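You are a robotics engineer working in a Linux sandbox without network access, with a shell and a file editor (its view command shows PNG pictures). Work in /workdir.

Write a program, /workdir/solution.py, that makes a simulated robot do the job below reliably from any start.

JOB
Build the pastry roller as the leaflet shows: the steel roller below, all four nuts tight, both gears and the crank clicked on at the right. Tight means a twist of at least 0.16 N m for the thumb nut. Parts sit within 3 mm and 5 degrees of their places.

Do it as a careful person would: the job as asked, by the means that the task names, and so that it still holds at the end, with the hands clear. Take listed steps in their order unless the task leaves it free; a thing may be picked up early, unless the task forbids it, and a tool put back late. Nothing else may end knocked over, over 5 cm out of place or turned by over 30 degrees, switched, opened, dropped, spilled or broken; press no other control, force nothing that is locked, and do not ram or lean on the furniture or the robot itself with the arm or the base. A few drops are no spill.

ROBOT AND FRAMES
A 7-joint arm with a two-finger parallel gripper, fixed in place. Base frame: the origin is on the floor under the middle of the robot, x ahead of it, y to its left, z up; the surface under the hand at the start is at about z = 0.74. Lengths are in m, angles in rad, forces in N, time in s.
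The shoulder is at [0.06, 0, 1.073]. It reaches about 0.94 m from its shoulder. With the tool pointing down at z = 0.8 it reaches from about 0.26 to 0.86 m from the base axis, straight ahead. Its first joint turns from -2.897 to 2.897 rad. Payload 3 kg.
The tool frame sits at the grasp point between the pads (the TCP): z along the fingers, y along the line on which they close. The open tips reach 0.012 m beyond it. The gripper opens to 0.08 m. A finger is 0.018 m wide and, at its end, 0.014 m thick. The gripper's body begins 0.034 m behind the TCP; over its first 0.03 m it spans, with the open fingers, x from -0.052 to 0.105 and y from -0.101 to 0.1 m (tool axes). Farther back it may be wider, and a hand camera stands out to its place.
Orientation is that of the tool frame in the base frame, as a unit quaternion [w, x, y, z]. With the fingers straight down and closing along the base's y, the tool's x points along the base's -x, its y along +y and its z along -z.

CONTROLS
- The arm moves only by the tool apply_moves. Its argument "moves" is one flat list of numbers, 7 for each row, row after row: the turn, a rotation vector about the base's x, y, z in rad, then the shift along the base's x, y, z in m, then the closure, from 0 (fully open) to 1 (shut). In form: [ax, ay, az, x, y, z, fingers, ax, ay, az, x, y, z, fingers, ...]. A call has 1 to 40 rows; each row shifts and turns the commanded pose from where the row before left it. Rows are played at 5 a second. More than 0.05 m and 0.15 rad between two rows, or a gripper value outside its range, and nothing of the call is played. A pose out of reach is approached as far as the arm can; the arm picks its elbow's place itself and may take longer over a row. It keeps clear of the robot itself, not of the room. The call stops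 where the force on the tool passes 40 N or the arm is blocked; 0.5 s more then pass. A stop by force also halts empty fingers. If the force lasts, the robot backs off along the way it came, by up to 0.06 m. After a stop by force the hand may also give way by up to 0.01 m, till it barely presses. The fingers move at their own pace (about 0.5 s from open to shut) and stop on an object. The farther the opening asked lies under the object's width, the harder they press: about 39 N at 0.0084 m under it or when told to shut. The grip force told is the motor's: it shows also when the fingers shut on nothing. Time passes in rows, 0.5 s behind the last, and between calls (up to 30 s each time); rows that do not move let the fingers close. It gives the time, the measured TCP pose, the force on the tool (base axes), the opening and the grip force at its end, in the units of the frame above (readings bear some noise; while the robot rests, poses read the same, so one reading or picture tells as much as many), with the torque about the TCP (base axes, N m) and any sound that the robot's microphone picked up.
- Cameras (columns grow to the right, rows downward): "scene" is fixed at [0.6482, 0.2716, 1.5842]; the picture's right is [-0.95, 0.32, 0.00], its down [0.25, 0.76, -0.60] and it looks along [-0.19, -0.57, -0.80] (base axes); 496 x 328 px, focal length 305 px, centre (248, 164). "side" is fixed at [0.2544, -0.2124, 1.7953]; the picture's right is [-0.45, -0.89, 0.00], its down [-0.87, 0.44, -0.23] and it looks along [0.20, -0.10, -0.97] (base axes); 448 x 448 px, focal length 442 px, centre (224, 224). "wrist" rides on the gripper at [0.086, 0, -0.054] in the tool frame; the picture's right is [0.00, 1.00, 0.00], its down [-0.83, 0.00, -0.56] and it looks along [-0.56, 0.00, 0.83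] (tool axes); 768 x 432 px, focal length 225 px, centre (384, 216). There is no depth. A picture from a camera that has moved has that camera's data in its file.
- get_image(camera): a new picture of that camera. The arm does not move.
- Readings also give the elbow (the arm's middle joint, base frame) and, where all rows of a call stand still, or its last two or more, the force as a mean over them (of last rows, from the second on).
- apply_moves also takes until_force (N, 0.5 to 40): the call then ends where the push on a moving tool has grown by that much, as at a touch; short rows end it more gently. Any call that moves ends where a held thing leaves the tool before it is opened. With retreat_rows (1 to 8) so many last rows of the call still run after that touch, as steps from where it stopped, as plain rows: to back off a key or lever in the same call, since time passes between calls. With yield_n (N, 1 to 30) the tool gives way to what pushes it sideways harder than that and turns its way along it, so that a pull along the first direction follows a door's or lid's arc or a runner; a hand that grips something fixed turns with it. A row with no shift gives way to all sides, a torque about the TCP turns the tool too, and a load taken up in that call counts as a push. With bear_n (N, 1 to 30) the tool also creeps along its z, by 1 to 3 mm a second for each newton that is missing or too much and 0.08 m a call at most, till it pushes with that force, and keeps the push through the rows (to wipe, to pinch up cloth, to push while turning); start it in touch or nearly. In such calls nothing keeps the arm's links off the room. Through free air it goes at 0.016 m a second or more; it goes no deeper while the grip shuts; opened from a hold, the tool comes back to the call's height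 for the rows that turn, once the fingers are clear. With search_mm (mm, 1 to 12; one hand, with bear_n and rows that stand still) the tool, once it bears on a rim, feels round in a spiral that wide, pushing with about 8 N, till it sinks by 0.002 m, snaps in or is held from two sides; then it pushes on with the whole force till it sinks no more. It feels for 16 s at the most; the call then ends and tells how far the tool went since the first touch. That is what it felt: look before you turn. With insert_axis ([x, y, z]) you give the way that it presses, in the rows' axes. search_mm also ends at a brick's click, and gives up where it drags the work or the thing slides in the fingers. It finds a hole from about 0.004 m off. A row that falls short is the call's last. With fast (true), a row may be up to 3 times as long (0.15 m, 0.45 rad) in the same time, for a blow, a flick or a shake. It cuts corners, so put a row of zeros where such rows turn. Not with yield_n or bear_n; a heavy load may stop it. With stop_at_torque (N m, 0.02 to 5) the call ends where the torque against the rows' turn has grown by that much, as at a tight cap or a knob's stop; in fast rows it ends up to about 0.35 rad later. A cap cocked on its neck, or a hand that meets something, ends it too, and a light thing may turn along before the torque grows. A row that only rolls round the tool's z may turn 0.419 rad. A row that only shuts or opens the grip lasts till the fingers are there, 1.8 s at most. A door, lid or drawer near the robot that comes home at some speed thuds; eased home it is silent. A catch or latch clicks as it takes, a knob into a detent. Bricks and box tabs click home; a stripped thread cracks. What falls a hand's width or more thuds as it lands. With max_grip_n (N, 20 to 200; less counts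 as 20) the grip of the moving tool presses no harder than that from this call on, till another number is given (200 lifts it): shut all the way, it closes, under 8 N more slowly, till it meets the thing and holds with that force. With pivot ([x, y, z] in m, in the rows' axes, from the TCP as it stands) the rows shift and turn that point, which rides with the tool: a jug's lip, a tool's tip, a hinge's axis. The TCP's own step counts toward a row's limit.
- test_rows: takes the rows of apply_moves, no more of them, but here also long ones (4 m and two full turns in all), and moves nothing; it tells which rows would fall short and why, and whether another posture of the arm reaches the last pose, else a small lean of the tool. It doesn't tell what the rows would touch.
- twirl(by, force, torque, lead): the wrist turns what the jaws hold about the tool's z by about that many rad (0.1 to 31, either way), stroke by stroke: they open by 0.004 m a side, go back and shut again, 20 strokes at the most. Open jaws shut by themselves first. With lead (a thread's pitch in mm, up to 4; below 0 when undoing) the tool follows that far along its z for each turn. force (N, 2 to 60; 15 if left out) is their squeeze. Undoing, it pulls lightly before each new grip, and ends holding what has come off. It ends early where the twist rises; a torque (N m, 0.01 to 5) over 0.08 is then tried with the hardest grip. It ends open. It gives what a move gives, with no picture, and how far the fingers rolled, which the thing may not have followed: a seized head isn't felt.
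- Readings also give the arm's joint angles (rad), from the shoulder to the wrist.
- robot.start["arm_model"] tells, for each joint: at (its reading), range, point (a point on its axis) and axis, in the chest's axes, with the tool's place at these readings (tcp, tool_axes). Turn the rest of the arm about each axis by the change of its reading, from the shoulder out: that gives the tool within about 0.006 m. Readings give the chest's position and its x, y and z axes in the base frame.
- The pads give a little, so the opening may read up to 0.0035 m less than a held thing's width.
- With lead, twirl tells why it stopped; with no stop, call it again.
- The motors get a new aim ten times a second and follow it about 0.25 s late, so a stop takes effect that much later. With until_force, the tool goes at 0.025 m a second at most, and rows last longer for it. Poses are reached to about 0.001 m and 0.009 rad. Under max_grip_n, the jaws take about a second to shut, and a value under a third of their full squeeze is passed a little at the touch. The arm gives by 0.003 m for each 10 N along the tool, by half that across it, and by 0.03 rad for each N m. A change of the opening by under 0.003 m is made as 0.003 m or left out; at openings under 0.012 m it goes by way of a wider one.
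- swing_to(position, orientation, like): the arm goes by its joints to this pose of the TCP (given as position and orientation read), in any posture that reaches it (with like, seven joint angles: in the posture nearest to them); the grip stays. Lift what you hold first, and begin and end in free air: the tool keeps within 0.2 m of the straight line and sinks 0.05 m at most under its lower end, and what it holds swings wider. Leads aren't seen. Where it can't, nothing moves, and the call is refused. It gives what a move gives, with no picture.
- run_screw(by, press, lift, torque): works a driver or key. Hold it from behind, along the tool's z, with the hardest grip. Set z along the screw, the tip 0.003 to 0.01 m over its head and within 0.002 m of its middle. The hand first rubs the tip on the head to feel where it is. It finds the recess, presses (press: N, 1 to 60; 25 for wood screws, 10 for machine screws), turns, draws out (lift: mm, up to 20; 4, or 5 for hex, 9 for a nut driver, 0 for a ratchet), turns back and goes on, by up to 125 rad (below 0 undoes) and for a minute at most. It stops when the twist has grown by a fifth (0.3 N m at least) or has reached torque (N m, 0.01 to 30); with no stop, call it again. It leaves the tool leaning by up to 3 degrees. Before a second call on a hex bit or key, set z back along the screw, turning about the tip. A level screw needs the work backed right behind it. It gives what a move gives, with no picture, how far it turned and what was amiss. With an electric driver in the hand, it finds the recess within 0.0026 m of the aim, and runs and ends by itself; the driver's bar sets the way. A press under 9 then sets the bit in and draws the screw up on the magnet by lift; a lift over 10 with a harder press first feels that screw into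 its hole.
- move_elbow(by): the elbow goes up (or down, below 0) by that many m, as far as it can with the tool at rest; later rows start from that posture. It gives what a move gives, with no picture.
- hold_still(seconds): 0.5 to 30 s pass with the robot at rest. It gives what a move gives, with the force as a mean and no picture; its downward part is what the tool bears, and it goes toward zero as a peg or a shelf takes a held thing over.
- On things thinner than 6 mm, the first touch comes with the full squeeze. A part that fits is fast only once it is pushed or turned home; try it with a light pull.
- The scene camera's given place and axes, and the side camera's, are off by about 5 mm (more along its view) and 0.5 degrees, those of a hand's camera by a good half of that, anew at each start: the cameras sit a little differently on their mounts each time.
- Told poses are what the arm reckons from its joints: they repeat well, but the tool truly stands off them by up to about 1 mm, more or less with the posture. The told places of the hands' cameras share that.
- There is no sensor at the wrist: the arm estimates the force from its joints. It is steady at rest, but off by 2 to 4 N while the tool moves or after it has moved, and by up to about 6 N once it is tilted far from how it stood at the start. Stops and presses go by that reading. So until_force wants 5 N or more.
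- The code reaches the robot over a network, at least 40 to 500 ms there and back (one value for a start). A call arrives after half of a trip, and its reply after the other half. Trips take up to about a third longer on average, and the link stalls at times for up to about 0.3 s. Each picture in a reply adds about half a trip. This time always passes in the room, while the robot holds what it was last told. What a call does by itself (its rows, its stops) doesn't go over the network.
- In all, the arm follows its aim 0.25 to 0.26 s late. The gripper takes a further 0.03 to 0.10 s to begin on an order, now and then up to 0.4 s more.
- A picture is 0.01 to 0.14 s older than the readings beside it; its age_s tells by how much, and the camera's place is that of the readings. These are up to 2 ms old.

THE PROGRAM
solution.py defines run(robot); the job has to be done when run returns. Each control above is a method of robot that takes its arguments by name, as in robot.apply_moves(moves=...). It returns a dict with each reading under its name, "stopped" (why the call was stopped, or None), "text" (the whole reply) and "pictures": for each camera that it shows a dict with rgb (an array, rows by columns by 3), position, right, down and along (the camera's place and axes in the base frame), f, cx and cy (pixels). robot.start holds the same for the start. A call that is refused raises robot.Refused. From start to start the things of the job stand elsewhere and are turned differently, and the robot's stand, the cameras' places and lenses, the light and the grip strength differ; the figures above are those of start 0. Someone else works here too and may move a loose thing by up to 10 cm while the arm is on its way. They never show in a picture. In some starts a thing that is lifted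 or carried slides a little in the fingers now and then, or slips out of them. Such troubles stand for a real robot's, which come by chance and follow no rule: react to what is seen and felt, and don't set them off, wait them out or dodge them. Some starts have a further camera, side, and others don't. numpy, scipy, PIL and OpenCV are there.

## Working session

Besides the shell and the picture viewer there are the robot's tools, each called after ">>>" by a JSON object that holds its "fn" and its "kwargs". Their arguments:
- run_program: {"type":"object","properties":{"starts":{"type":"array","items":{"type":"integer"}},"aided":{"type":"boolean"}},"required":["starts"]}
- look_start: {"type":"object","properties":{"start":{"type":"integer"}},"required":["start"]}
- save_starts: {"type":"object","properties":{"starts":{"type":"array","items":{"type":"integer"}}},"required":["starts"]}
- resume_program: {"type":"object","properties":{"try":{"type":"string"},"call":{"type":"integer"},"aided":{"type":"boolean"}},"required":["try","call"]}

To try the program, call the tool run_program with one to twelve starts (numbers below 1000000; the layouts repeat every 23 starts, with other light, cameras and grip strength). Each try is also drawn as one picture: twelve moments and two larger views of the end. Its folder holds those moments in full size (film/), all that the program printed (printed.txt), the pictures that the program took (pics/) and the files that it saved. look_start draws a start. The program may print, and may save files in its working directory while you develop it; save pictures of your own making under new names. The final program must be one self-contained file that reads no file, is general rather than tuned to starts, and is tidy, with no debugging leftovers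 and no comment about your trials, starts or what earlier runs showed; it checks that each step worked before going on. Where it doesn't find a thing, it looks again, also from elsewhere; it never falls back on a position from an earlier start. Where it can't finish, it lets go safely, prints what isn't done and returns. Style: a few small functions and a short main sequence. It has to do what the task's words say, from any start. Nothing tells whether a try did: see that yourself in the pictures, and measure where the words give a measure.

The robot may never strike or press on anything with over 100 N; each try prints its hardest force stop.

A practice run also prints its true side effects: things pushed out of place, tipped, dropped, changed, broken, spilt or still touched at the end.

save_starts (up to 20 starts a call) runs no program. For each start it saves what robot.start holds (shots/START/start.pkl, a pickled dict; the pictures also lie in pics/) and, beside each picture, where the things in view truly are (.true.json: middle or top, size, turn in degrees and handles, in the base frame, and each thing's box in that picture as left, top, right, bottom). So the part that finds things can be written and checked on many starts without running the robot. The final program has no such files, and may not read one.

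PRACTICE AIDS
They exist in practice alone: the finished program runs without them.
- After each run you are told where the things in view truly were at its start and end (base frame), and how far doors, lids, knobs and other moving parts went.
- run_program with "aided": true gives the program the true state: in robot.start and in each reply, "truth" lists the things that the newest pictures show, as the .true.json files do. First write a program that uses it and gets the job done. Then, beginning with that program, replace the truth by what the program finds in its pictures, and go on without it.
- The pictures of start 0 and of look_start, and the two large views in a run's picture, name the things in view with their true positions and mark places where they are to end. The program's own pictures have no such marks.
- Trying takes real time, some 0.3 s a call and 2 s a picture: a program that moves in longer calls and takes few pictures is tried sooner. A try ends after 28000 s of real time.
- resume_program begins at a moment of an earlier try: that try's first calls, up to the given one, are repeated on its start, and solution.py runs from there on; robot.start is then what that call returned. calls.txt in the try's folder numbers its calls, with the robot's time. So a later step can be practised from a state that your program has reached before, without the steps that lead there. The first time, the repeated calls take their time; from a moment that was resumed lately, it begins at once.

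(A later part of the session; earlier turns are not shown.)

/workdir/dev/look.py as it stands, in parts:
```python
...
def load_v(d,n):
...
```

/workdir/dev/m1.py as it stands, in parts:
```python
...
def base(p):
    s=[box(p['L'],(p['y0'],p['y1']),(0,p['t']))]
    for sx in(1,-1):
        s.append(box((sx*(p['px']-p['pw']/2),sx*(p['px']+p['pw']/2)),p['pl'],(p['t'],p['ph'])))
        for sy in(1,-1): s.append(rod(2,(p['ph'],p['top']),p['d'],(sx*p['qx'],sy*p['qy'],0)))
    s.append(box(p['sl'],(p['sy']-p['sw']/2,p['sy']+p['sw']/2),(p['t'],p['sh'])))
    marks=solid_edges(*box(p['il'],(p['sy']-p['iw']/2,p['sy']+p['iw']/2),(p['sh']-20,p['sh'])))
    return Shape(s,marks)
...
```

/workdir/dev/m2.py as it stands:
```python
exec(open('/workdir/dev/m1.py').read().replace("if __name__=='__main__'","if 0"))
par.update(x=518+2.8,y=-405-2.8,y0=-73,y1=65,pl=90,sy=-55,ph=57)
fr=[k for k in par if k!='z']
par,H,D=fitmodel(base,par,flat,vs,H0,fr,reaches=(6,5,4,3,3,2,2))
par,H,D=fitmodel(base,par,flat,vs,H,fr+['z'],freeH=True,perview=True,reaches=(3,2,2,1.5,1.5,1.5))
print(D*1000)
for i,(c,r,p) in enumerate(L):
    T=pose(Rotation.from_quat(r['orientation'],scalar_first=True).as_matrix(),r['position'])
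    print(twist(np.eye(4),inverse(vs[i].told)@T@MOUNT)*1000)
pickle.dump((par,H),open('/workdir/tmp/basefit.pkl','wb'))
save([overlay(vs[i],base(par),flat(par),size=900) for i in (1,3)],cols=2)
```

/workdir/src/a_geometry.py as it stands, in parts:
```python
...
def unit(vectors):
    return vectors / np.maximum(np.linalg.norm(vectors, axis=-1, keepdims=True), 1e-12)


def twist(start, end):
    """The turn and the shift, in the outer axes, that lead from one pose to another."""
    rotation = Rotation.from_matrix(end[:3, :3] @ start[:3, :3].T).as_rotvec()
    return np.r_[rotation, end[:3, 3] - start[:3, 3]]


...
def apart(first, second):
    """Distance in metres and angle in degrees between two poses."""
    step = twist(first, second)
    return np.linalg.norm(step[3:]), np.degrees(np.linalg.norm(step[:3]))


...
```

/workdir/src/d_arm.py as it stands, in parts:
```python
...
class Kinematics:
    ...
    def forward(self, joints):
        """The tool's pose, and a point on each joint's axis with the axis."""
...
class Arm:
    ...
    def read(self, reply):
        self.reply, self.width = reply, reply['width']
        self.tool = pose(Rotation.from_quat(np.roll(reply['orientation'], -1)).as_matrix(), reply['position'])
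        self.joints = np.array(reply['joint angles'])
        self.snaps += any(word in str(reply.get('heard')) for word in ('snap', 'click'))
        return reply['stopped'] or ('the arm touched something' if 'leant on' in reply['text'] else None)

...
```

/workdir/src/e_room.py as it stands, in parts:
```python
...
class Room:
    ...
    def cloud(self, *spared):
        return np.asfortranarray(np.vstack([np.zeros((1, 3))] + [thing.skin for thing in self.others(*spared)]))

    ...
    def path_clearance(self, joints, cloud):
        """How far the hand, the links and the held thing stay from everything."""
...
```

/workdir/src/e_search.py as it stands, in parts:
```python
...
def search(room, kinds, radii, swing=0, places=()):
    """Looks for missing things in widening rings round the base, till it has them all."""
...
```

```bash
cd /workdir; cat dev/look.py dev/build.py dev/rec.py dev/aid.py tmp/m2.py; grep -vE ' (sight|base|went|inspect|TRUE|again) ' runs/033_start16/log.txt | cut -c1-200
```

```text
exec(open('/workdir/dev/rehearse.py').read().replace("__name__=='__main__'","False"))
def note(*a,**k): print(*a)
def load_v(d,n):
    D=pickle.load(open(f'{d}/v{n}.pkl','rb')); S=D['state']; room=Room(Fake(S['start'])); unpack(room,S)
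    fs=sorted(_g.glob(d+'/pics/*wrist.png')); 
    if len(fs)>1 and fs[0].split('/')[-1].startswith('000'): fs=fs[1:]
    v=None
    for f in fs[max(0,D['pic']-8):D['pic']+1]:
        j=json.load(open(f[:-4]+'.json')); j=j.get('camera',j) if isinstance(j.get('camera'),dict) else j
        if np.allclose(j['position'],D['told'][:3,3],atol=1e-7): v=run_view(f,S['lens'],D['width']); v.file=f
    room.arm.tool=room.arm.aim=v.tool; room.arm.width=D['width']; room.arm.joints=D.get('joints',room.arm.model.posture(v.tool))
    return room,v,[Thing(ALLK[k],f) for k,f in D['extra']]
if __name__=='__main__':
    ims=[]
    for a in sys.argv[1:]:
        d,n=a.split(':'); room,v,ex=load_v(_g.glob('/workdir/runs/'+d)[0],n)
        th=ex or ([room.held] if room.held else [])
        ims.append(draw(v,th+[t for t in room.things if t not in th and t.kind is not LEAFLET and not (ex and t.seat and t.kind is ex[0].kind and np.linalg.norm(t.heart-ex[0].heart)<0.05)],zoom=[0] if th else None,size=480))
    save(ims,cols=min(3,len(ims)))
import sys,glob
parts=sorted(glob.glob('/workdir/src/*.py'))
s=''.join(open(p).read() for p in parts)
for extra in sys.argv[1:]: s+='\n\n'+open(extra).read()
open('/workdir/solution.py','w').write(s)
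import pickle as _pk, os as _os, time as _tm
class Rec:
    """dev: records calls"""
    def __init__(s,robot):
        s.r=robot; s.start=robot.start; s.Refused=robot.Refused; s.n=0; s.f=open('calls.log','w'); s.pics=[]; s.last=robot.start
    def __getattr__(s,name):
        fn=getattr(s.r,name)
        def call(**kw):
            s.n+=1
            try: r=fn(**kw)
            except s.Refused as e:
                s.f.write(f'#{s.n} {name} REFUSED {e}\n'); s.f.flush(); raise
            k={a:(f'{len(b)//7} rows' if a=='moves' else b) for a,b in kw.items()}
            skip=('chest','elbow','joints allow','stops so far')
            s.f.write(f'#{s.n} {name} {k} | '+' | '.join(l for l in r['text'].split('\n') if not l.startswith(skip))+'\n'); s.f.flush()
            if 'position' in r: s.last=r
            return r
        return call
np.set_printoptions(precision=2,suppress=True,linewidth=170)
KINDS={k.name:k for k in (BOTTOM,DOUBLE,COVER,STEEL,WOODEN,YELLOW,BLUE,FEED,BAR,NUT)}; KINDS['roller base']=BASE
def from_truth(t):
    k=KINDS.get(t['name'])
    if k is None: return None
    c=np.array(t['centre']); R=turn(Z,t['yaw'])
    if k is BASE: return Thing(k,shift([c[0],c[1],0.74])@R@at(y=3))
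    return Thing(k,shift(c)@R)
def draw(view,things,fn=None,zoom=None,size=700,others=True):
    pts=[]
    for th in things:
        e=view.outline(th,[o for o in things if o is not th] if others else ())
        pts.append(view.project(carry(th.frame,e[:,:3])))
    allp=np.vstack(pts if zoom is None else [pts[i] for i in zoom])
    if len(allp)==0: allp=np.array([[0,0],view.size])
    lo=np.clip(allp.min(0)-14,0,view.size-40).astype(int); hi=np.clip(allp.max(0)+14,lo+30,view.size).astype(int); k=size/max(hi-lo)
    im=cv2.resize(np.clip(view.image,0,255)[lo[1]:hi[1],lo[0]:hi[0]],None,fx=k,fy=k,interpolation=cv2.INTER_CUBIC)
    im=(255*(np.clip(im,0,255)/255.)**0.75).astype(np.uint8)
    for i,P in enumerate(pts):
        for p in (P-lo+0.5)*k-0.5: cv2.circle(im,tuple(np.round(np.clip(p,-50,2000)*16).astype(int)),20,[(255,0,255),(0,255,0),(255,80,0),(0,200,255)][i%4],-1,cv2.LINE_AA,4)
    im=im[::-1,::-1]
    im=np.pad(im,((0,max(0,size+2-im.shape[0])),(0,max(0,size+2-im.shape[1])),(0,0)))[:size+2,:size+2]
    if fn: cv2.imwrite(fn,im[...,::-1])
    return im
def save(ims,fn='/workdir/tmp/a.png',cols=3):
    ims=list(ims); ims+=[np.zeros_like(ims[0])]*(-len(ims)%cols)
    cv2.imwrite(fn,np.vstack([np.hstack(ims[r:r+cols]) for r in range(0,len(ims),cols)])[...,::-1])
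def rel(a,b):
    t=twist(np.eye(4),inverse(a)@b); return np.r_[np.degrees(t[:3]),t[3:]*1000]
ALLK={k.name:k for k in [*KIT,BASE,LEAFLET]}; ALLK.update(rack=RACK,cradle=CRADLE,trestle=TRESTLE)
def pack(room):
    nm={v:k for k,v in ALLK.items()}; st={k:v for k,v in room.robot.start.items() if k not in('pictures','truth')}
    idx=lambda seat:[i for i,s in enumerate(SEATS) if s is seat]
    return dict(start=st,lens=room.lens,ground=room.ground,things=[(nm.get(t.kind,'base'),t.frame,idx(t.seat),t is room.held) for t in room.things],built=[idx(s)[0] for s in room.built],
                in_hand=room.in_hand,grip=room.grip,opening=room.arm.opening,aim=room.arm.aim,origin=room.origin,lost=[(nm[k],v) for k,v in room.lost])
def unpack(room,S):
    room.lens,room.ground,room.in_hand,room.grip,room.origin=S['lens'],S['ground'],S['in_hand'],S['grip'],S.get('origin'); room.arm.opening=S['opening']; room.lost=[(ALLK[k],v) for k,v in (S['lost'].items() if isinstance(S['lost'],dict) else S['lost'])]
    if room.ground is not None and room.ground.ndim==2: room.ground=cv2.convexHull(np.float32(room.ground[:,:2]))
    for n,f,s,h in S['things']:
        t=Thing(ALLK[n],f); t.seat=SEATS[s[0]] if s else None; room.things.append(t)
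        if h: room.held=t
        if t.kind is BASE: room.base=t
    if 'built' not in S:
        for t in [t for t in room.things if t.seat]: room.merge(t)
    for i in S.get('built',[]): room.built.append(SEATS[i]); room.base.kind=with_part(room.base.kind,SEATS[i])
exec(open('/workdir/dev/look.py').read().split("if __name__")[0])
ims=[]
for a in sys.argv[1:]:
    d,n=a.split(':'); room,v,ex=load_v(_g.glob('/workdir/runs/'+d)[0],n)
    im=(255*(np.clip(v.image,0,255)/255.)**0.75).astype(np.uint8)[::-1,::-1][:330,160:608]; ims.append(im)
save(ims,cols=3)
#78 missing [] 
#78 SEAT 0 bottom bearing cpu 0 wall 0 
#78 plan bottom bearing True 2.1 [127. 127.  0.  0.  0.  6.] 
#83 relook 1.0 [-0.  0. -0. -0.3 -0.5 0.1] 
#85 grip None 0.0 
#88 DROP bottom bearing 0.66 [-96. -55. 222.] 0.0 
#89 TROUBLE the bottom bearing slipped out [2]
#114 adopt bottom bearing 0.71 [33. 47. 76.] [-0. -0.2 1. ] [5]
#114 plan bottom bearing True 2.3 [127. 127.  0.  0.  0.  6.] 
#118 relook 0.86 [-0.1 0. -0. -0.2 0.6 0.4] 
#120 grip None 0.0 
#135 SEAT 1 bottom bearing cpu 15 wall 103 
#135 plan bottom bearing True 4.8 [127. 127.  0.  0.  0.  6.] 
#139 relook 0.89 [ 0.1 0.  0. -0.4 0.3 0.2] 
#141 grip None 0.0 
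#144 DROP bottom bearing 0.02 [ 58. 129. 173.] 0.0 
#145 TROUBLE the bottom bearing slipped out [13]
#172 adopt bottom bearing 0.74 [60. 44. 75.] [-1. -0. -0.] [16]
#172 plan bottom bearing False 3.9 [76. 58. 58. -8. 33. 0.] 
#176 relook 1.0 [-0.1 -0. -0. -0.1 -1. -0. ] 
#178 grip None -0.2 
#183 TROUBLE the arm was stopped: the force on the tool passed its limit at 40 N (the readings are from after the stop); the commanded pose is now the measured one [18]
#190 plan bottom bearing False 3.9 [76. 58. 58. -8. 33. 0.] 
#194 relook 0.24 [ 4.6  0.  -0.  -0.1 -11.4 -10.4] 
#195 TROUBLE the bottom bearing is not as it was [20]
#232 adopt bottom bearing 0.71 [64. 52. 75.] [-1. 0. -0.] [23]
#233 TROUBLE the bottom bearing cannot be gripped [24]
#233 GAVE UP the bottom bearing cannot be gripped 
```

```bash
cd /workdir; sed -n 165,190p runs/033_start16/calls.log | cut -c1-420
```

```text
#165 apply_moves {'moves': '1 rows'} | t: 282.4 | position: [0.5855, 0.4933, 0.9996] | orientation: [-0.167, 0.065, 0.984, 0.011] | force: [1.3, -0.3, -0.4] | torque: [-0.11, 0.18, -0.15] | width: 0.0 | finger_force: 23.0 | joint angles: [0.682, 0.822, 0.005, 0.99, 0.239, 1.564, 0.789]
#166 swing_to {'position': [0.576160058479936, 0.4712541642803035, 0.9969492491028493], 'like': [0.7427425353587452, 0.7349368203370883, -0.004666273325909561, 1.1310168809507097, 0.0029620349810569524, 1.5235733531786668, -0.0014389341676859621], 'orientation': [-0.1152387468048985, -0.35877155056702015, 0.9252061568602024, -0.044683028618785536]} | t: 284.4 | position: [0.5762, 0.4717, 0.9976] | orientation: [-0.11
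#167 apply_moves {'moves': '1 rows'} | t: 285.4 | position: [0.5764, 0.4712, 0.9963] | orientation: [-0.116, -0.357, 0.926, -0.046] | force: [-0.4, -0.1, 1.0] | torque: [-0.05, 0.02, -0.04] | width: 0.0 | finger_force: 22.2 | joint angles: [0.731, 0.738, 0.016, 1.127, -0.01, 1.525, 0.007]
#168 get_image {'camera': 'wrist'} | taken
#169 apply_moves {'moves': '1 rows'} | t: 286.9 | position: [0.5762, 0.4723, 0.9961] | orientation: [-0.116, -0.357, 0.926, -0.046] | force: [-0.5, -0.9, -0.1] | torque: [-0.05, 0.06, -0.1] | width: 0.0 | finger_force: 22.8 | joint angles: [0.731, 0.74, 0.016, 1.126, -0.01, 1.525, 0.009]
#170 swing_to {'position': [0.6008160142770052, 0.4786474951803807, 0.9989808460890586], 'like': [0.8069905209734289, 0.8296705283842126, -0.024973104193516907, 0.9800085347294276, -0.22526264118894637, 1.5640090599997258, -0.7963579400716033], 'orientation': [0.11541857138698473, 0.7115170204386683, -0.6826047511971004, 0.12030310323600085]} | t: 288.9 | position: [0.6012, 0.4787, 0.9991] | orientation: [0.115, 0.71
#171 apply_moves {'moves': '1 rows'} | t: 289.9 | position: [0.6001, 0.4789, 0.9992] | orientation: [0.114, 0.711, -0.683, 0.12] | force: [0.1, -1.1, 1.2] | torque: [0.11, 0.06, 0.03] | width: 0.0 | finger_force: 22.2 | joint angles: [0.784, 0.824, 0.017, 0.988, -0.253, 1.562, -0.782]
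#172 get_image {'camera': 'wrist'} | taken
#173 apply_moves {'moves': '1 rows'} | t: 304.0 | position: [0.6002, 0.4789, 0.9994] | orientation: [0.114, 0.711, -0.683, 0.12] | force: [0.1, -1.2, 1.2] | torque: [0.12, 0.06, 0.04] | width: 0.0319 | finger_force: 0.1 | joint angles: [0.784, 0.826, 0.017, 0.988, -0.253, 1.562, -0.782]
#174 swing_to {'position': [0.6432661250677285, 0.4209176094137047, 0.8403001004015781], 'like': [0.5463965963055136, 0.8825711702348983, 0.03826483312740246, 1.311030254086638, 0.229395218958573, 1.0821716460337822, -2.172876652147543], 'orientation': [-0.03350969177541769, 0.958400189405187, -0.25383760931575355, -0.12614533523710297]} | t: 306.9 | position: [0.6438, 0.4205, 0.8406] | orientation: [-0.034, 0.958, -
#175 apply_moves {'moves': '1 rows'} | t: 308.0 | position: [0.6425, 0.4216, 0.8035] | orientation: [-0.034, 0.959, -0.252, -0.126] | force: [0.0, 1.7, 0.0] | torque: [-0.32, 0.06, 0.08] | width: 0.0319 | finger_force: 0.0 | joint angles: [0.541, 0.946, 0.051, 1.297, 0.222, 1.031, -2.182]
#176 get_image {'camera': 'wrist'} | taken
#177 apply_moves {'moves': '5 rows', 'until_force': 12} | t: 311.2 | position: [0.6317, 0.4273, 0.7566] | orientation: [-0.034, 0.959, -0.252, -0.126] | force: [0.5, -0.1, 0.3] | torque: [-0.01, 0.04, 0.03] | width: 0.0319 | finger_force: 0.0 | joint angles: [0.548, 1.018, 0.065, 1.3, 0.218, 0.956, -2.182]
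#178 apply_moves {'moves': '7 rows'} | t: 313.4 | position: [0.6316, 0.4273, 0.7563] | orientation: [-0.033, 0.959, -0.252, -0.126] | force: [0.5, 0.0, 0.3] | mean force: [0.46, -0.09, 0.29] | torque: [0.0, 0.07, 0.0] | width: 0.0218 | finger_force: 29.1 | joint angles: [0.548, 1.018, 0.065, 1.3, 0.218, 0.956, -2.18]
#179 apply_moves {'moves': '4 rows'} | t: 315.0 | position: [0.6312, 0.4273, 0.8011] | orientation: [-0.033, 0.959, -0.252, -0.125] | force: [0.4, -0.3, -2.1] | torque: [-0.15, -0.01, 0.01] | width: 0.0218 | finger_force: 28.6 | joint angles: [0.564, 0.927, 0.04, 1.34, 0.237, 1.007, -2.178]
#180 get_image {'camera': 'wrist'} | taken
#181 apply_moves {'moves': '3 rows'} | t: 317.1 | position: [0.6299, 0.4274, 0.8838] | orientation: [-0.032, 0.959, -0.252, -0.126] | force: [0.7, -0.9, -2.1] | torque: [-0.25, -0.02, 0.0] | width: 0.0218 | finger_force: 29.0 | joint angles: [0.553, 0.789, 0.052, 1.361, 0.216, 1.121, -2.143]
#182 swing_to {'position': [0.5544606094836548, 0.29666191544695764, 0.8792513066231916], 'like': [0.10433337150562143, 0.6854279052515652, 0.1207355740714459, 1.8392868624876424, 1.1127145569887853, 1.4859327450595827, 0.6101894148052915], 'orientation': [-0.5282107943626683, 0.39632623248867627, 0.6862875799094275, 0.30484132236649303]} | t: 321.0 | position: [0.574, 0.3426, 0.8599] | orientation: [-0.263, -0.241, 
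#183 get_image {'camera': 'wrist'} | taken
#184 apply_moves {'moves': '2 rows'} | t: 322.7 | position: [0.5752, 0.3468, 0.9191] | orientation: [-0.269, -0.226, 0.935, -0.055] | force: [0.4, 0.3, -0.6] | torque: [-0.18, -0.02, 0.06] | width: 0.0218 | finger_force: 28.3 | joint angles: [0.661, 0.756, -0.133, 1.304, 0.145, 1.642, 0.035]
#185 swing_to {'position': [0.631343881631738, 0.4278778662362389, 0.9158001459240439], 'like': [0.5615903640713621, 0.750169877890658, 0.036351705959158355, 1.3429639973716871, 0.22451866394496056, 1.1757907813223472, -2.1346082616169366], 'orientation': [-0.033185437192908444, 0.9586127361389105, -0.2535919489096171, -0.1251058444630355]} | t: 326.6 | position: [0.6318, 0.4288, 0.9157] | orientation: [-0.035, 0.959
#186 apply_moves {'moves': '3 rows'} | t: 328.0 | position: [0.6339, 0.4282, 0.8019] | orientation: [-0.035, 0.958, -0.255, -0.129] | force: [5.7, 1.8, 8.0] | torque: [-0.05, 0.32, -0.08] | width: 0.0221 | finger_force: 29.5 | joint angles: [0.555, 0.937, 0.047, 1.319, 0.237, 1.019, -2.173]
#187 get_image {'camera': 'wrist'} | taken
#188 apply_moves {'moves': '9 rows', 'until_force': 8} | t: 329.9 | position: [0.634, 0.4281, 0.7993] | orientation: [-0.034, 0.958, -0.255, -0.129] | force: [0.1, 1.5, -3.0] | torque: [-0.11, 0.04, -0.13] | width: 0.0218 | finger_force: 28.8 | joint angles: [0.553, 0.942, 0.051, 1.318, 0.232, 1.016, -2.173] | stopped in row 2: the force on the tool changed by as much as was asked; the commanded pose now lies on the 
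#189 apply_moves {'moves': '3 rows'} | t: 331.2 | position: [0.6344, 0.4281, 0.8] | orientation: [-0.034, 0.958, -0.254, -0.129] | force: [0.0, 0.0, -1.1] | mean force: [0.13, 0.28, -1.47] | torque: [-0.04, 0.12, -0.08] | width: 0.0319 | finger_force: 0.0 | joint angles: [0.553, 0.942, 0.051, 1.316, 0.232, 1.018, -2.173]
#190 apply_moves {'moves': '4 rows'} | t: 332.8 | position: [0.646, 0.4218, 0.8487] | orientation: [-0.034, 0.958, -0.254, -0.129] | force: [0.0, 0.1, -0.4] | torque: [-0.11, -0.01, -0.11] | width: 0.0319 | finger_force: 0.0 | joint angles: [0.532, 0.88, 0.054, 1.293, 0.218, 1.103, -2.164]
```

```bash
cd /workdir; sed -n 181,182p runs/033_start16/calls.log | fold -w 220; cat > tmp/t50.py <<'E'
exec(open('/workdir/dev/kit.py').read())
room,v,ex=load_v('/workdir/runs/033_start16',18)
m=room.arm.model; cloud=room.cloud()
a=np.array([0.553, 0.789, 0.052, 1.361, 0.216, 1.121, -2.143]); b=np.array([0.10433337150562143, 0.6854279052515652, 0.1207355740714459, 1.8392868624876424, 1.1127145569887853, 1.4859327450595827, 0.6101894148052915])
room.arm.width=0.0218; room.arm.opening=0
for q in np.linspace(a,b,12): print(m.forward(q)[0][:3,3].round(3),(room.path_clearance(q,cloud)*1000).round(0))
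print(room.base.frame)
E
python3 tmp/t50.py
```

```text
#181 apply_moves {'moves': '3 rows'} | t: 317.1 | position: [0.6299, 0.4274, 0.8838] | orientation: [-0.032, 0.959, -0.252, -0.126] | force: [0.7, -0.9, -2.1] | torque: [-0.25, -0.02, 0.0] | width: 0.0218 | finger_force:
 29.0 | joint angles: [0.553, 0.789, 0.052, 1.361, 0.216, 1.121, -2.143]
#182 swing_to {'position': [0.5544606094836548, 0.29666191544695764, 0.8792513066231916], 'like': [0.10433337150562143, 0.6854279052515652, 0.1207355740714459, 1.8392868624876424, 1.1127145569887853, 1.4859327450595827, 
0.6101894148052915], 'orientation': [-0.5282107943626683, 0.39632623248867627, 0.6862875799094275, 0.30484132236649303]} | t: 321.0 | position: [0.574, 0.3426, 0.8599] | orientation: [-0.263, -0.241, 0.933, -0.053] | for
ce: [-6.7, -12.5, 0.9] | torque: [0.81, -0.31, 0.86] | width: 0.0218 | finger_force: 28.7 | joint angles: [0.665, 0.813, -0.133, 1.361, 0.147, 1.515, -0.007] | stopped: the force on the tool passed its limit at 40 N (the
 readings are from after the stop); the commanded pose is now the measured one
[0.63 0.43 0.88] [30. 30. 30.]
[0.62 0.41 0.87] [30. 30. 30.]
[0.61 0.39 0.87] [30. 30. 30.]
[0.6  0.38 0.86] [30. 30. 30.]
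[0.59 0.36 0.86] [30. 30. 30.]
[0.58 0.35 0.85] [30. 30. 30.]
[0.57 0.34 0.86] [30. 30. 30.]
[0.57 0.33 0.86] [30. 30. 30.]
[0.56 0.32 0.86] [30. 30. 30.]
[0.56 0.31 0.87] [30. 30. 30.]
[0.56 0.3  0.87] [30. 30. 30.]
[0.55 0.3  0.88] [30. 30. 30.]
[[ 0.65  0.76  0.    0.46]
 [-0.76  0.65  0.    0.46]
 [-0.   -0.    1.    0.74]
 [ 0.    0.    0.    1.  ]]
```

```bash
cd /workdir; cat >> tmp/t50.py <<'E'
q=np.array([0.665, 0.813, -0.133, 1.361, 0.147, 1.515, -0.007]); T=m.forward(q)[0]
for f in np.linspace(0,1,11): 
    F=m.forward(a+f*(b-a))[0]; print(round(f,1),np.round(apart(F,T),3))
print((room.path_clearance(q,cloud)*1000).round(0))
print(T.round(2)); print(m.forward(b)[0].round(2))
E
python3 tmp/t50.py | tail -22; python3 dev/look.py 033_start16:17 033_start16:18 033_start16:19; grep -c swing_to runs/03[03]*/calls.log; grep -h swing_to runs/03[03]*/calls.log | grep -c stopped
```

```text
 [-0.   -0.    1.    0.74]
 [ 0.    0.    0.    1.  ]]
0.0 [  0.1  126.42]
0.1 [  0.08 107.85]
0.2 [ 0.06 90.02]
0.3 [ 0.04 73.59]
0.4 [ 0.02 59.77]
0.5 [ 0.01 50.68]
0.6 [ 0.01 48.88]
0.7 [ 0.02 54.87]
0.8 [ 0.03 66.31]
0.9 [ 0.04 80.63]
1.0 [ 0.05 96.25]
[-4. 30. 30.]
[[-0.75 -0.48 -0.46  0.57]
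 [-0.42  0.88 -0.22  0.34]
 [ 0.51  0.03 -0.86  0.86]
 [ 0.    0.    0.    1.  ]]
[[-0.13  0.87 -0.48  0.55]
 [ 0.22  0.5   0.84  0.3 ]
 [ 0.97 -0.   -0.26  0.88]
 [ 0.    0.    0.    1.  ]]
runs/030_start1/calls.log:99
runs/030_start11/calls.log:93
runs/030_start12/calls.log:76
runs/030_start13/calls.log:121
runs/030_start14/calls.log:124
runs/030_start15/calls.log:112
runs/030_start2/calls.log:75
runs/030_start4/calls.log:111
runs/030_start9/calls.log:95
runs/033_start16/calls.log:58
runs/033_start17/calls.log:108
runs/033_start18/calls.log:217
runs/033_start19/calls.log:92
runs/033_start2/calls.log:283
runs/033_start20/calls.log:160
runs/033_start21/calls.log:144
runs/033_start22/calls.log:322
4
```

View /workdir/tmp/a.png

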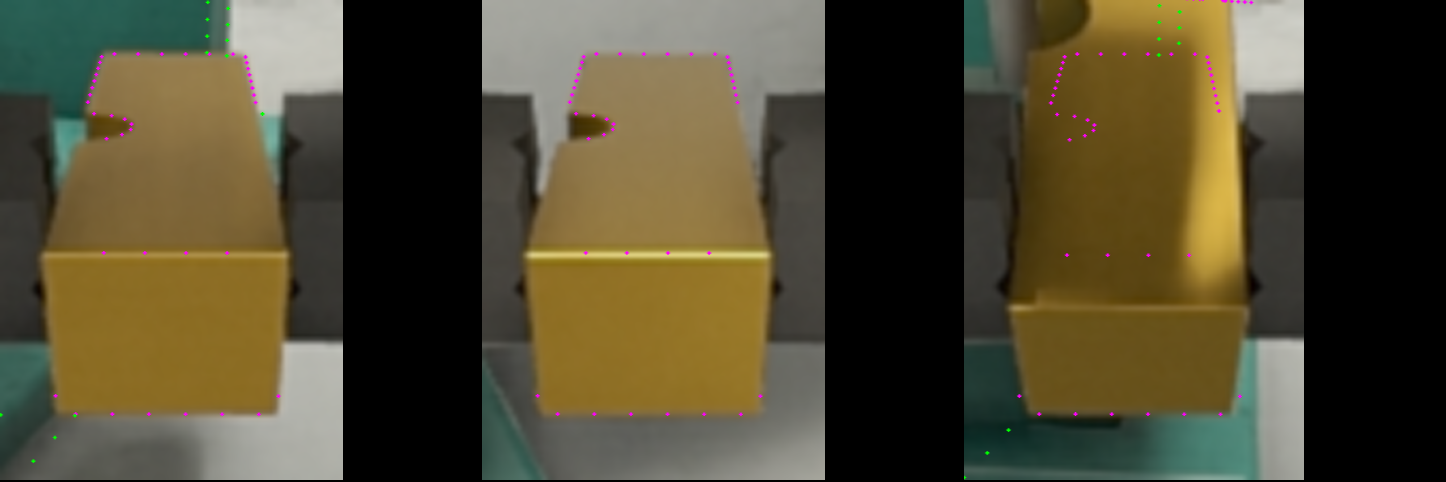

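```bash
cd /workdir; cat >> tmp/t50.py <<'E'
A,B=m.forward(a)[0],m.forward(b)[0]
print('--',apart(A,B),unit(twist(A,B)[:3]),unit(twist(A,T)[:3]),unit(twist(T,B)[:3]))
E
python3 tmp/t50.py | tail -1; for f in runs/0[23]*/calls.log; do grep -B1 -H "swing_to.*stopped" $f | sed -E 's/\| (force|torque|finger_force|width): [^|]*//g; s/([0-9]\.[0-9]{3})[0-9]+/\1/g' | cut -c1-560; done
```

```text
-- (np.float64(0.15132116239338234), np.float64(158.54578670681323)) [ 0.51 -0.51  0.69] [-0.44  0.02 -0.9 ] [ 0.12  0.49 -0.86]
runs/025_start6/calls.log-#86 apply_moves {'moves': '3 rows'} | t: 145.5 | position: [0.797, 0.171, 0.884] | orientation: [-0.001, -0.567, 0.824, 0.0] | joint angles: [0.197, 0.876, 0.045, 1.216, -0.04, 1.051, -0.962]
runs/025_start6/calls.log:#87 swing_to {'position': [0.607, -0.117, 0.957], 'like': [-0.187, 0.180, -0.023, 2.147, 0.002, 0.822, -0.483], 'orientation': [-0.004, -0.135, 0.990, 0.000]} | t: 146.9 | position: [0.789, 0.117, 0.905] | orientation: [0.003, -0.508, 0.861, -0.003] | joint angles: [0.147, 0.768, 0.019, 1.354, -0.019, 1.011, -0.895] | heard: thud | stopped: the held thing left the tool; the commanded pose is now the measured one
runs/029_start3/calls.log-#281 apply_moves {'moves': '2 rows'} | t: 501.6 | position: [0.687, -0.263, 0.852] | orientation: [-0.002, 0.237, 0.972, 0.003] | joint angles: [-0.374, 0.67, -0.028, 1.676, 0.031, 0.799, 0.059]
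runs/029_start3/calls.log:#282 swing_to {'position': [0.530, -0.399, 0.960], 'like': [-0.686, 0.330, -0.018, 1.920, 0.007, 0.900, 0.153], 'orientation': [-0.004, 0.418, 0.908, 0.001]} | t: 503.2 | position: [0.584, -0.368, 0.931] | orientation: [0.002, 0.362, 0.932, 0.003] | joint angles: [-0.613, 0.433, -0.002, 1.848, 0.01, 0.859, 0.12] | heard: thud | stopped: the held thing left the tool; the commanded pose is now the measured one
runs/030_start12/calls.log-#482 apply_moves {'moves': '4 rows'} | t: 1115.5 | position: [0.434, 0.090, 0.956] | orientation: [0.0, -0.508, 0.862, -0.002] | joint angles: [0.239, -0.307, -0.003, 2.733, -0.007, 0.714, -0.822]
runs/030_start12/calls.log:#483 swing_to {'position': [0.302, 0.421, 0.955], 'like': [1.060, -0.012, -0.012, 2.412, 0.001, 0.743, -1.289], 'orientation': [0.000, 0.920, -0.391, -0.000]} | t: 1117.0 | position: [0.422, 0.213, 0.958] | orientation: [-0.006, -0.688, 0.725, -0.005] | joint angles: [0.532, -0.199, 0.003, 2.616, -0.019, 0.733, -0.969] | heard: thud | stopped: the held thing left the tool; the commanded pose is now the measured one
runs/033_start16/calls.log-#181 apply_moves {'moves': '3 rows'} | t: 317.1 | position: [0.629, 0.427, 0.883] | orientation: [-0.032, 0.959, -0.252, -0.126] | joint angles: [0.553, 0.789, 0.052, 1.361, 0.216, 1.121, -2.143]
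runs/033_start16/calls.log:#182 swing_to {'position': [0.554, 0.296, 0.879], 'like': [0.104, 0.685, 0.120, 1.839, 1.112, 1.485, 0.610], 'orientation': [-0.528, 0.396, 0.686, 0.304]} | t: 321.0 | position: [0.574, 0.342, 0.859] | orientation: [-0.263, -0.241, 0.933, -0.053] | joint angles: [0.665, 0.813, -0.133, 1.361, 0.147, 1.515, -0.007] | stopped: the force on the tool passed its limit at 40 N (the readings are from after the stop); the commanded pose is now the measured one
runs/033_start19/calls.log-#379 apply_moves {'moves': '3 rows'} | t: 651.9 | position: [0.076, 0.605, 0.913] | orientation: [-0.004, 0.977, 0.213, -0.003] | joint angles: [1.464, 0.368, 0.08, 2.005, -0.031, 0.764, -2.011]
runs/033_start19/calls.log:#380 swing_to {'position': [0.260, 0.539, 0.960], 'like': [1.202, 0.216, 0.011, 2.086, 0.002, 0.843, 0.513], 'orientation': [-0.003, -0.342, 0.939, -0.000]} | t: 653.4 | position: [0.086, 0.604, 0.916] | orientation: [-0.007, 0.988, 0.153, -0.002] | joint angles: [1.457, 0.358, 0.072, 2.012, -0.026, 0.761, -1.906] | heard: thud | stopped: the held thing left the tool; the commanded pose is now the measured one
runs/033_start2/calls.log-#173 apply_moves {'moves': '4 rows'} | t: 392.0 | position: [0.543, 0.336, 0.921] | orientation: [0.0, 0.708, -0.707, -0.001] | joint angles: [0.552, 0.314, 0.056, 2.065, -0.023, 0.764, -0.951]
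runs/033_start2/calls.log:#174 swing_to {'position': [0.521, 0.214, 0.957], 'like': [0.420, 0.043, 0.014, 2.334, -0.000, 0.765, 0.436], 'orientation': [-0.001, 0.000, 0.999, -0.000]} | t: 393.8 | position: [0.543, 0.314, 0.931] | orientation: [0.006, -0.603, 0.797, 0.001] | joint angles: [0.557, 0.26, 0.019, 2.115, -0.003, 0.754, -0.717] | heard: thud | stopped: the held thing left the tool; the commanded pose is now the measured one
```

```bash
cd /workdir; cat > tmp/t51.py <<'E'
import glob,re,ast,numpy as np
np.set_printoptions(precision=2,suppress=True,linewidth=200)
R=[]
for f in sorted(glob.glob('runs/0[23]*/calls.log')):
    q=None;t=None; pics=0
    for l in open(f):
        m=re.search(r'joint angles: (\[[^\]]*\])',l)
        if not m: pics+=1; continue
        q1=np.array(ast.literal_eval(m.group(1))); t1=float(re.search(r'\| t: ([\d.]+)',l).group(1))
        if 'swing_to' in l and q is not None and 'stopped' not in l and "'like'" in l:
            like=np.array(ast.literal_eval(re.search(r"'like': (\[[^\]]*\])",l).group(1)))
            R.append((f[5:-10],l.split()[0],q,like,q1,t1-t))
        q,t=q1,t1
print(len(R))
dev=np.array([np.abs(r[3]-r[4]).max() for r in R]); print(np.percentile(dev,[50,90,99,100]))
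for i in np.argsort(-dev)[:10]: print(R[i][:2],R[i][2],R[i][3],R[i][4],round(R[i][5],1))
dq=np.array([np.abs(r[3]-r[2]).max() for r in R]); dt=np.array([r[5] for r in R]); 
A=np.c_[np.ones(len(dq)),dq]; c=np.linalg.lstsq(A,dt,rcond=None)[0]; print(c); res=dt-A@c; print(np.percentile(res,[1,50,90,99,100]))
for i in np.argsort(-res)[:10]: print(R[i][:2],R[i][2],R[i][3],R[i][4],round(R[i][5],1),round(res[i],1))
print('big q5')
d5=np.array([abs(r[3]-r[2])[4] for r in R])
for i in np.argsort(-d5)[:14]: print(R[i][:2],R[i][2],R[i][3],R[i][4],round(R[i][5],1),round(res[i],1))
print('big q7')
d5=np.array([abs(r[3]-r[2])[6] for r in R])
for i in np.argsort(-d5)[:8]: print(R[i][:2],R[i][2],R[i][3],R[i][4],round(R[i][5],1),round(res[i],1))
E
python3 tmp/t51.py
```

```text
3162
[0.03 0.08 0.22 0.55]
('029_start3', '#42') [-0.59  0.03 -0.26  2.24  0.01  1.22 -0.  ] [-1.41  0.02 -0.01  2.24  0.    1.21 -0.  ] [-0.87  0.03 -0.55  2.24  0.01  1.22 -0.01] 2.5
('030_start4', '#579') [-0.12 -0.    0.48  2.58  0.88  0.24 -1.24] [ 0.41 -0.01  0.01  2.38 -0.02  0.77  1.15] [-0.09 -0.02  0.51  2.38 -0.    0.76  1.13] 4.0
('025_start6', '#39') [ 0.16  0.02  0.07  2.25 -0.    1.21  0.  ] [-0.91  0.02 -0.01  2.25  0.    1.21 -0.  ] [-0.42  0.02 -0.5   2.25  0.01  1.21 -0.01] 2.8
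('030_start11', '#43') [ 0.14  0.   -0.19  2.27  0.    1.21 -0.  ] [-0.63 -0.   -0.01  2.27 -0.    1.21 -0.  ] [-0.17 -0.   -0.47  2.27 -0.    1.21  0.  ] 2.0
('033_start17', '#43') [ 0.07  0.04 -0.2   2.23  0.02  1.22 -0.02] [-0.68  0.03 -0.01  2.23  0.    1.22 -0.  ] [-0.22  0.03 -0.47  2.24  0.01  1.21 -0.01] 2.1
('030_start4', '#583') [-0.09 -0.    0.51  2.37 -0.02  0.79  1.17] [ 0.33 -0.01 -0.    2.52 -0.    0.53 -0.  ] [-0.12 -0.01  0.44  2.52  0.01  0.53 -0.01] 2.4
('033_start21', '#104') [ 0.82 -0.02  0.3   2.47  0.01  0.94 -0.01] [ 1.24  0.02 -0.05  2.43 -0.29  0.95 -0.59] [ 0.85  0.02  0.35  2.44 -0.3   0.95 -0.59] 1.6
('033_start16', '#42') [ 0.99  0.02 -0.14  2.24  0.    1.21 -0.01] [ 0.28  0.02 -0.01  2.24  0.    1.21 -0.  ] [ 0.66  0.02 -0.39  2.24  0.01  1.22 -0.01] 2.2
('033_start18', '#752') [ 1.07 -0.   -0.12  2.27  0.    1.21  0.  ] [ 0.37 -0.01 -0.01  2.28  0.    1.21 -0.  ] [ 0.74 -0.01 -0.37  2.28  0.    1.21  0.01] 2.0
('033_start18', '#42') [ 1.07 -0.01 -0.12  2.28 -0.    1.2   0.01] [ 0.37 -0.01 -0.01  2.28  0.    1.21  0.  ] [ 0.74 -0.01 -0.37  2.28 -0.    1.21  0.  ] 1.9
[1.1  1.26]
[-0.33 -0.05  0.28  0.87  1.08]
('030_start2', '#265') [-1.11  0.35 -0.06  1.91 -0.25  1.13 -0.68] [-0.3   0.3  -0.03  1.95 -0.12  1.19 -0.34] [-0.31  0.3  -0.02  1.95 -0.12  1.18 -0.34] 3.2 1.1
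('029_start10', '#288') [ 0.36  0.23 -0.02  2.1   0.    0.81 -1.23] [-0.19  0.71  0.02  1.33 -0.02  1.1  -1.79] [-0.19  0.71  0.03  1.33 -0.02  1.1  -1.78] 3.1 1.0
('030_start2', '#339') [-0.1  -0.3   0.    2.73  0.    0.72 -0.77] [ 0.57  0.38 -0.    1.88  0.    0.89 -0.74] [ 0.54  0.38  0.02  1.88 -0.01  0.88 -0.74] 3.2 1.0
('029_start10', '#63') [ 0.66  0.04  0.04  2.15 -0.    1.28 -0.  ] [-0.2   0.05  0.02  2.15 -0.    1.28 -0.  ] [-0.15  0.05 -0.03  2.15  0.    1.28 -0.01] 3.2 1.0
('029_start10', '#310') [ 0.34  0.1   0.03  2.29  0.    0.76 -1.2 ] [-0.22  0.51  0.03  1.66 -0.01  0.97 -1.81] [-0.22  0.52  0.04  1.66 -0.01  0.97 -1.81] 2.9 1.0
('030_start2', '#76') [0.11 0.48 0.02 1.62 0.12 1.34 0.36] [0.98 0.56 0.03 1.57 0.24 1.25 0.71] [0.96 0.56 0.05 1.57 0.23 1.25 0.71] 3.2 1.0
('030_start2', '#31') [-0.05 -0.83  0.01  2.81  0.34  0.94 -1.02] [ 0.39 -0.19  0.    2.23  0.17  1.17 -0.51] [ 0.37 -0.19  0.02  2.22  0.17  1.17 -0.51] 2.9 1.0
('030_start2', '#278') [ 0.07  0.22 -0.02  1.96  0.    1.29 -0.  ] [ 0.55  0.7  -0.03  1.23  0.02  1.21 -0.51] [ 0.53  0.7  -0.01  1.23  0.01  1.21 -0.51] 3.0 1.0
('029_start10', '#68') [-1.01  0.05 -0.06  2.15  0.    1.28 -0.01] [-0.97  0.38 -0.03  1.66  0.    1.37 -0.  ] [-0.97  0.38 -0.04  1.66  0.01  1.36 -0.01] 2.7 1.0
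('030_start1', '#314') [ 0.81  0.55  0.03  1.55 -0.    1.3   0.03] [ 1.62  0.27 -0.01  2.03  0.    0.85 -0.72] [ 1.57  0.27  0.04  2.02 -0.01  0.85 -0.71] 3.1 1.0
big q5
('033_start22', '#189') [ 1.35  0.29  0.25  2.12  1.16  0.65 -1.97] [ 2.1   0.27 -0.29  2.17 -1.34  0.47 -1.17] [ 2.1   0.27 -0.29  2.17 -1.34  0.47 -1.17] 4.1 -0.2
('030_start14', '#187') [1.36 0.59 0.08 1.78 0.07 1.03 0.34] [ 1.95  0.37 -0.36  2.37 -2.4   0.62 -0.22] [ 1.85  0.35 -0.27  2.37 -2.4   0.64 -0.25] 4.3 0.1
('033_start17', '#326') [-0.45  0.17  0.05  2.42  2.42  0.86 -2.79] [-0.08 -0.28  0.01  2.73  0.    0.69 -1.59] [-0.07 -0.28 -0.01  2.73 -0.01  0.69 -1.58] 4.0 -0.1
('030_start14', '#343') [ 1.59  0.8  -0.06  1.63 -1.37  1.32 -0.75] [1.06 0.53 0.18 2.01 0.72 0.15 1.73] [1.07 0.53 0.16 2.01 0.74 0.15 1.71] 4.4 0.2
('030_start15', '#226') [0.63 0.39 0.16 2.1  2.08 0.84 0.53] [ 1.34  0.33 -0.03  1.92  0.01  0.89  0.9 ] [ 1.32  0.33  0.    1.92 -0.    0.88  0.9 ] 3.7 -0.0
('033_start22', '#182') [ 1.9   0.62  0.04  1.7  -0.65  1.38 -0.61] [ 1.49  0.49  0.18  2.01  1.31  0.57 -2.12] [ 1.45  0.5   0.23  2.01  1.28  0.55 -2.1 ] 3.6 0.0
('033_start2', '#878') [ 0.1  -0.22  0.31  2.88 -1.64  0.31 -0.89] [ 0.49 -0.19  0.03  2.45  0.27  1.13  0.66] [ 0.48 -0.19  0.04  2.45  0.27  1.13  0.65] 3.6 0.1
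('025_start6', '#151') [ 0.11  0.75  0.01  1.3  -0.2   1.58 -0.35] [-0.74  0.3   0.16  2.14  1.71  0.69 -2.32] [-0.68  0.29  0.09  2.14  1.71  0.7  -2.31] 4.2 0.6
('025_start6', '#181') [-0.71  0.41  0.04  2.2   1.81  0.8  -2.52] [-0.41 -0.09 -0.02  2.78 -0.    0.45 -1.97] [-0.44 -0.09  0.01  2.78  0.    0.45 -1.98] 3.3 -0.1
('033_start17', '#297') [ 0.08  0.41  0.17  2.1   0.3   0.51 -1.22] [ 0.58  0.76 -0.11  1.69 -1.37  1.29 -0.72] [ 0.58  0.77 -0.12  1.68 -1.36  1.29 -0.72] 3.0 -0.2
('030_start11', '#485') [-0.59 -0.15  0.01  2.52  0.98  0.86  1.1 ] [ 0.09  0.45 -0.11  1.7  -0.67  1.24 -1.06] [ 0.07  0.45 -0.09  1.7  -0.68  1.24 -1.06] 3.9 0.1
('030_start13', '#177') [ 1.28  0.6   0.01  1.5  -0.26  1.28 -0.72] [0.81 0.57 0.12 1.94 1.39 0.77 0.83] [0.81 0.57 0.12 1.94 1.39 0.77 0.83] 3.0 -0.2
('030_start14', '#336') [ 1.18  0.64  0.03  1.71  0.19  0.57 -0.6 ] [ 1.55  0.8  -0.11  1.62 -1.41  1.25 -0.76] [ 1.55  0.81 -0.11  1.62 -1.41  1.26 -0.76] 3.2 0.1
('029_start3', '#339') [-0.63  0.78  0.02  1.27 -0.04  1.43 -3.  ] [-0.11  0.56 -0.12  1.91 -1.49  1.15 -0.73] [-0.09  0.56 -0.14  1.91 -1.48  1.15 -0.73] 4.4 0.4
big q7
('033_start2', '#264') [ 0.56  0.82  0.04  1.26 -0.31  1.24 -3.48] [0.44 0.76 0.02 1.23 0.24 1.39 0.75] [0.46 0.75 0.   1.24 0.24 1.39 0.75] 6.8 0.4
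('033_start2', '#302') [ 0.54  0.82  0.07  1.26 -0.34  1.24 -3.46] [0.44 0.76 0.02 1.23 0.24 1.39 0.75] [0.46 0.75 0.   1.24 0.24 1.38 0.74] 6.7 0.3
('033_start2', '#283') [ 0.54  0.82  0.07  1.26 -0.34  1.24 -3.46] [0.44 0.76 0.02 1.23 0.24 1.39 0.76] [0.45 0.75 0.01 1.24 0.25 1.38 0.75] 6.7 0.3
('033_start2', '#321') [ 0.54  0.82  0.07  1.26 -0.34  1.24 -3.46] [0.44 0.75 0.02 1.24 0.24 1.39 0.75] [0.45 0.75 0.02 1.24 0.24 1.38 0.75] 6.8 0.4
('033_start2', '#209') [ 0.53  0.82  0.08  1.25 -0.35  1.25 -3.45] [0.44 0.76 0.02 1.24 0.24 1.39 0.75] [ 0.46  0.75 -0.    1.24  0.25  1.39  0.75] 6.9 0.5
('028_start6', '#16') [-0.63  0.72  0.1   1.3   0.32  1.15 -2.57] [-0.3   0.38 -0.04  1.84 -0.22  0.87  1.36] [-0.25  0.38 -0.09  1.84 -0.18  0.87  1.33] 6.2 0.2
('029_start7', '#626') [ 0.19  0.79  0.17  1.26  0.57  1.13 -2.78] [ 0.53  0.7   0.02  1.31 -0.03  1.13  1.12] [ 0.55  0.7  -0.    1.31 -0.01  1.13  1.11] 6.1 0.1
('033_start2', '#257') [0.27 0.62 0.05 1.47 0.28 2.05 0.33] [ 0.6   0.75  0.    1.15 -0.27  1.41 -3.53] [ 0.58  0.76  0.02  1.15 -0.29  1.41 -3.52] 6.2 0.2
```

```bash
cd /workdir; cat > solution.py <<'E'
def run(robot):
    r=robot.swing_to(position=[0.5544606094836548, 0.29666191544695764, 0.8792513066231916], like=[0.10433337150562143, 0.6854279052515652, 0.1207355740714459, 1.8392868624876424, 1.1127145569887853, 1.4859327450595827, 0.6101894148052915], orientation=[-0.5282107943626683, 0.39632623248867627, 0.6862875799094275, 0.30484132236649303])
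    print(r['text'])
E
sed -n 178,184p runs/033_start16/calls.txt | cut -c1-200
```

```text
178 313.4 s apply_moves
179 315.0 s apply_moves
180 315.3 s get_image
181 317.1 s apply_moves
182 321.0 s swing_to
183 321.3 s get_image
184 322.7 s apply_moves
```

>>> {"fn": "resume_program", "kwargs": {"try": "033_start16", "call": 181, "aided": true}}

```text
start 16: the program ran to its end; ended at 323 s after 1 calls; force stops 0; side effects: pr low2 is still touched; picture: runs/034_start16/film.png
truly, at the start (base frame, m): roller base middle [0.461, 0.454, 0.826], turned -49.0 degrees; bottom bearing middle [0.278, 0.43, 0.751], turned 132.0 degrees; bottom bearing middle [0.599, 0.495, 0.751], turned 64.0 degrees; double bearing middle [0.305, 0.567, 0.761], turned -47.0 degrees; double bearing middle [0.143, 0.76, 0.761], turned 130.0 degrees; bearing cover middle [0.419, 0.694, 0.752], turned -25.0 degrees; bearing cover middle [0.393, 0.784, 0.752], turned 125.0 degrees; steel roller middle [0.352, 0.281, 0.768], turned -136.0 degrees; wooden roller middle [0.395, 0.34, 0.768], turned -136.0 degrees; feed table middle [0.203, 0.622, 0.802], turned -28.0 degrees; cross bar middle [0.117, 0.503, 0.756], turned -51.0 degrees; cross bar middle [0.157, 0.536, 0.756], turned -51.0 degrees; yellow gear middle [0.649, 0.154, 0.768], turned -149.0 degrees; blue gear middle [0.676, 0.11, 0.768], turned -149.0 degrees; thumb nut middle [0.447, 0.163, 0.748], turned 143.0 degrees; thumb nut middle [0.55, 0.174, 0.748], turned 126.0 degrees
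truly, at the end (base frame, m): roller base middle [0.492, 0.459, 0.826], turned -44.0 degrees; bottom bearing middle [0.433, 0.52, 0.813], turned 136.0 degrees; bottom bearing middle [0.55, 0.305, 0.847], turned -60.0 degrees; double bearing middle [0.305, 0.567, 0.761], turned -47.0 degrees; double bearing middle [0.143, 0.76, 0.761], turned 130.0 degrees; bearing cover middle [0.419, 0.694, 0.752], turned -25.0 degrees; bearing cover middle [0.393, 0.784, 0.752], turned 125.0 degrees; steel roller middle [0.352, 0.281, 0.768], turned -136.0 degrees; wooden roller middle [0.395, 0.34, 0.768], turned -136.0 degrees; feed table middle [0.203, 0.622, 0.802], turned -28.0 degrees; cross bar middle [0.117, 0.503, 0.756], turned -51.0 degrees; cross bar middle [0.157, 0.536, 0.756], turned -51.0 degrees; yellow gear middle [0.649, 0.154, 0.768], turned -149.0 degrees; blue gear middle [0.676, 0.11, 0.768], turned -149.0 degrees; thumb nut middle [0.447, 0.163, 0.748], turned 143.0 degrees; thumb nut middle [0.55, 0.174, 0.748], turned 126.0 degrees
t: 322.5
position: [0.5544, 0.2967, 0.8796]
orientation: [-0.528, 0.395, 0.688, 0.302]
force: [-2.1, -3.3, -3.0]
torque: [-0.33, -0.16, -0.5]
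width: 0.0218
finger_force: 29.0
joint angles: [0.103, 0.686, 0.124, 1.836, 1.105, 1.485, 0.614]
elbow: [0.3208, 0.037, 1.2659]
chest position: [-0.0001, -0.0, 1.0729]
chest axes: [[1.0, -0.0001, 0.0], [0.0001, 1.0, 0.0], [0.0, 0.0, 1.0]]
```

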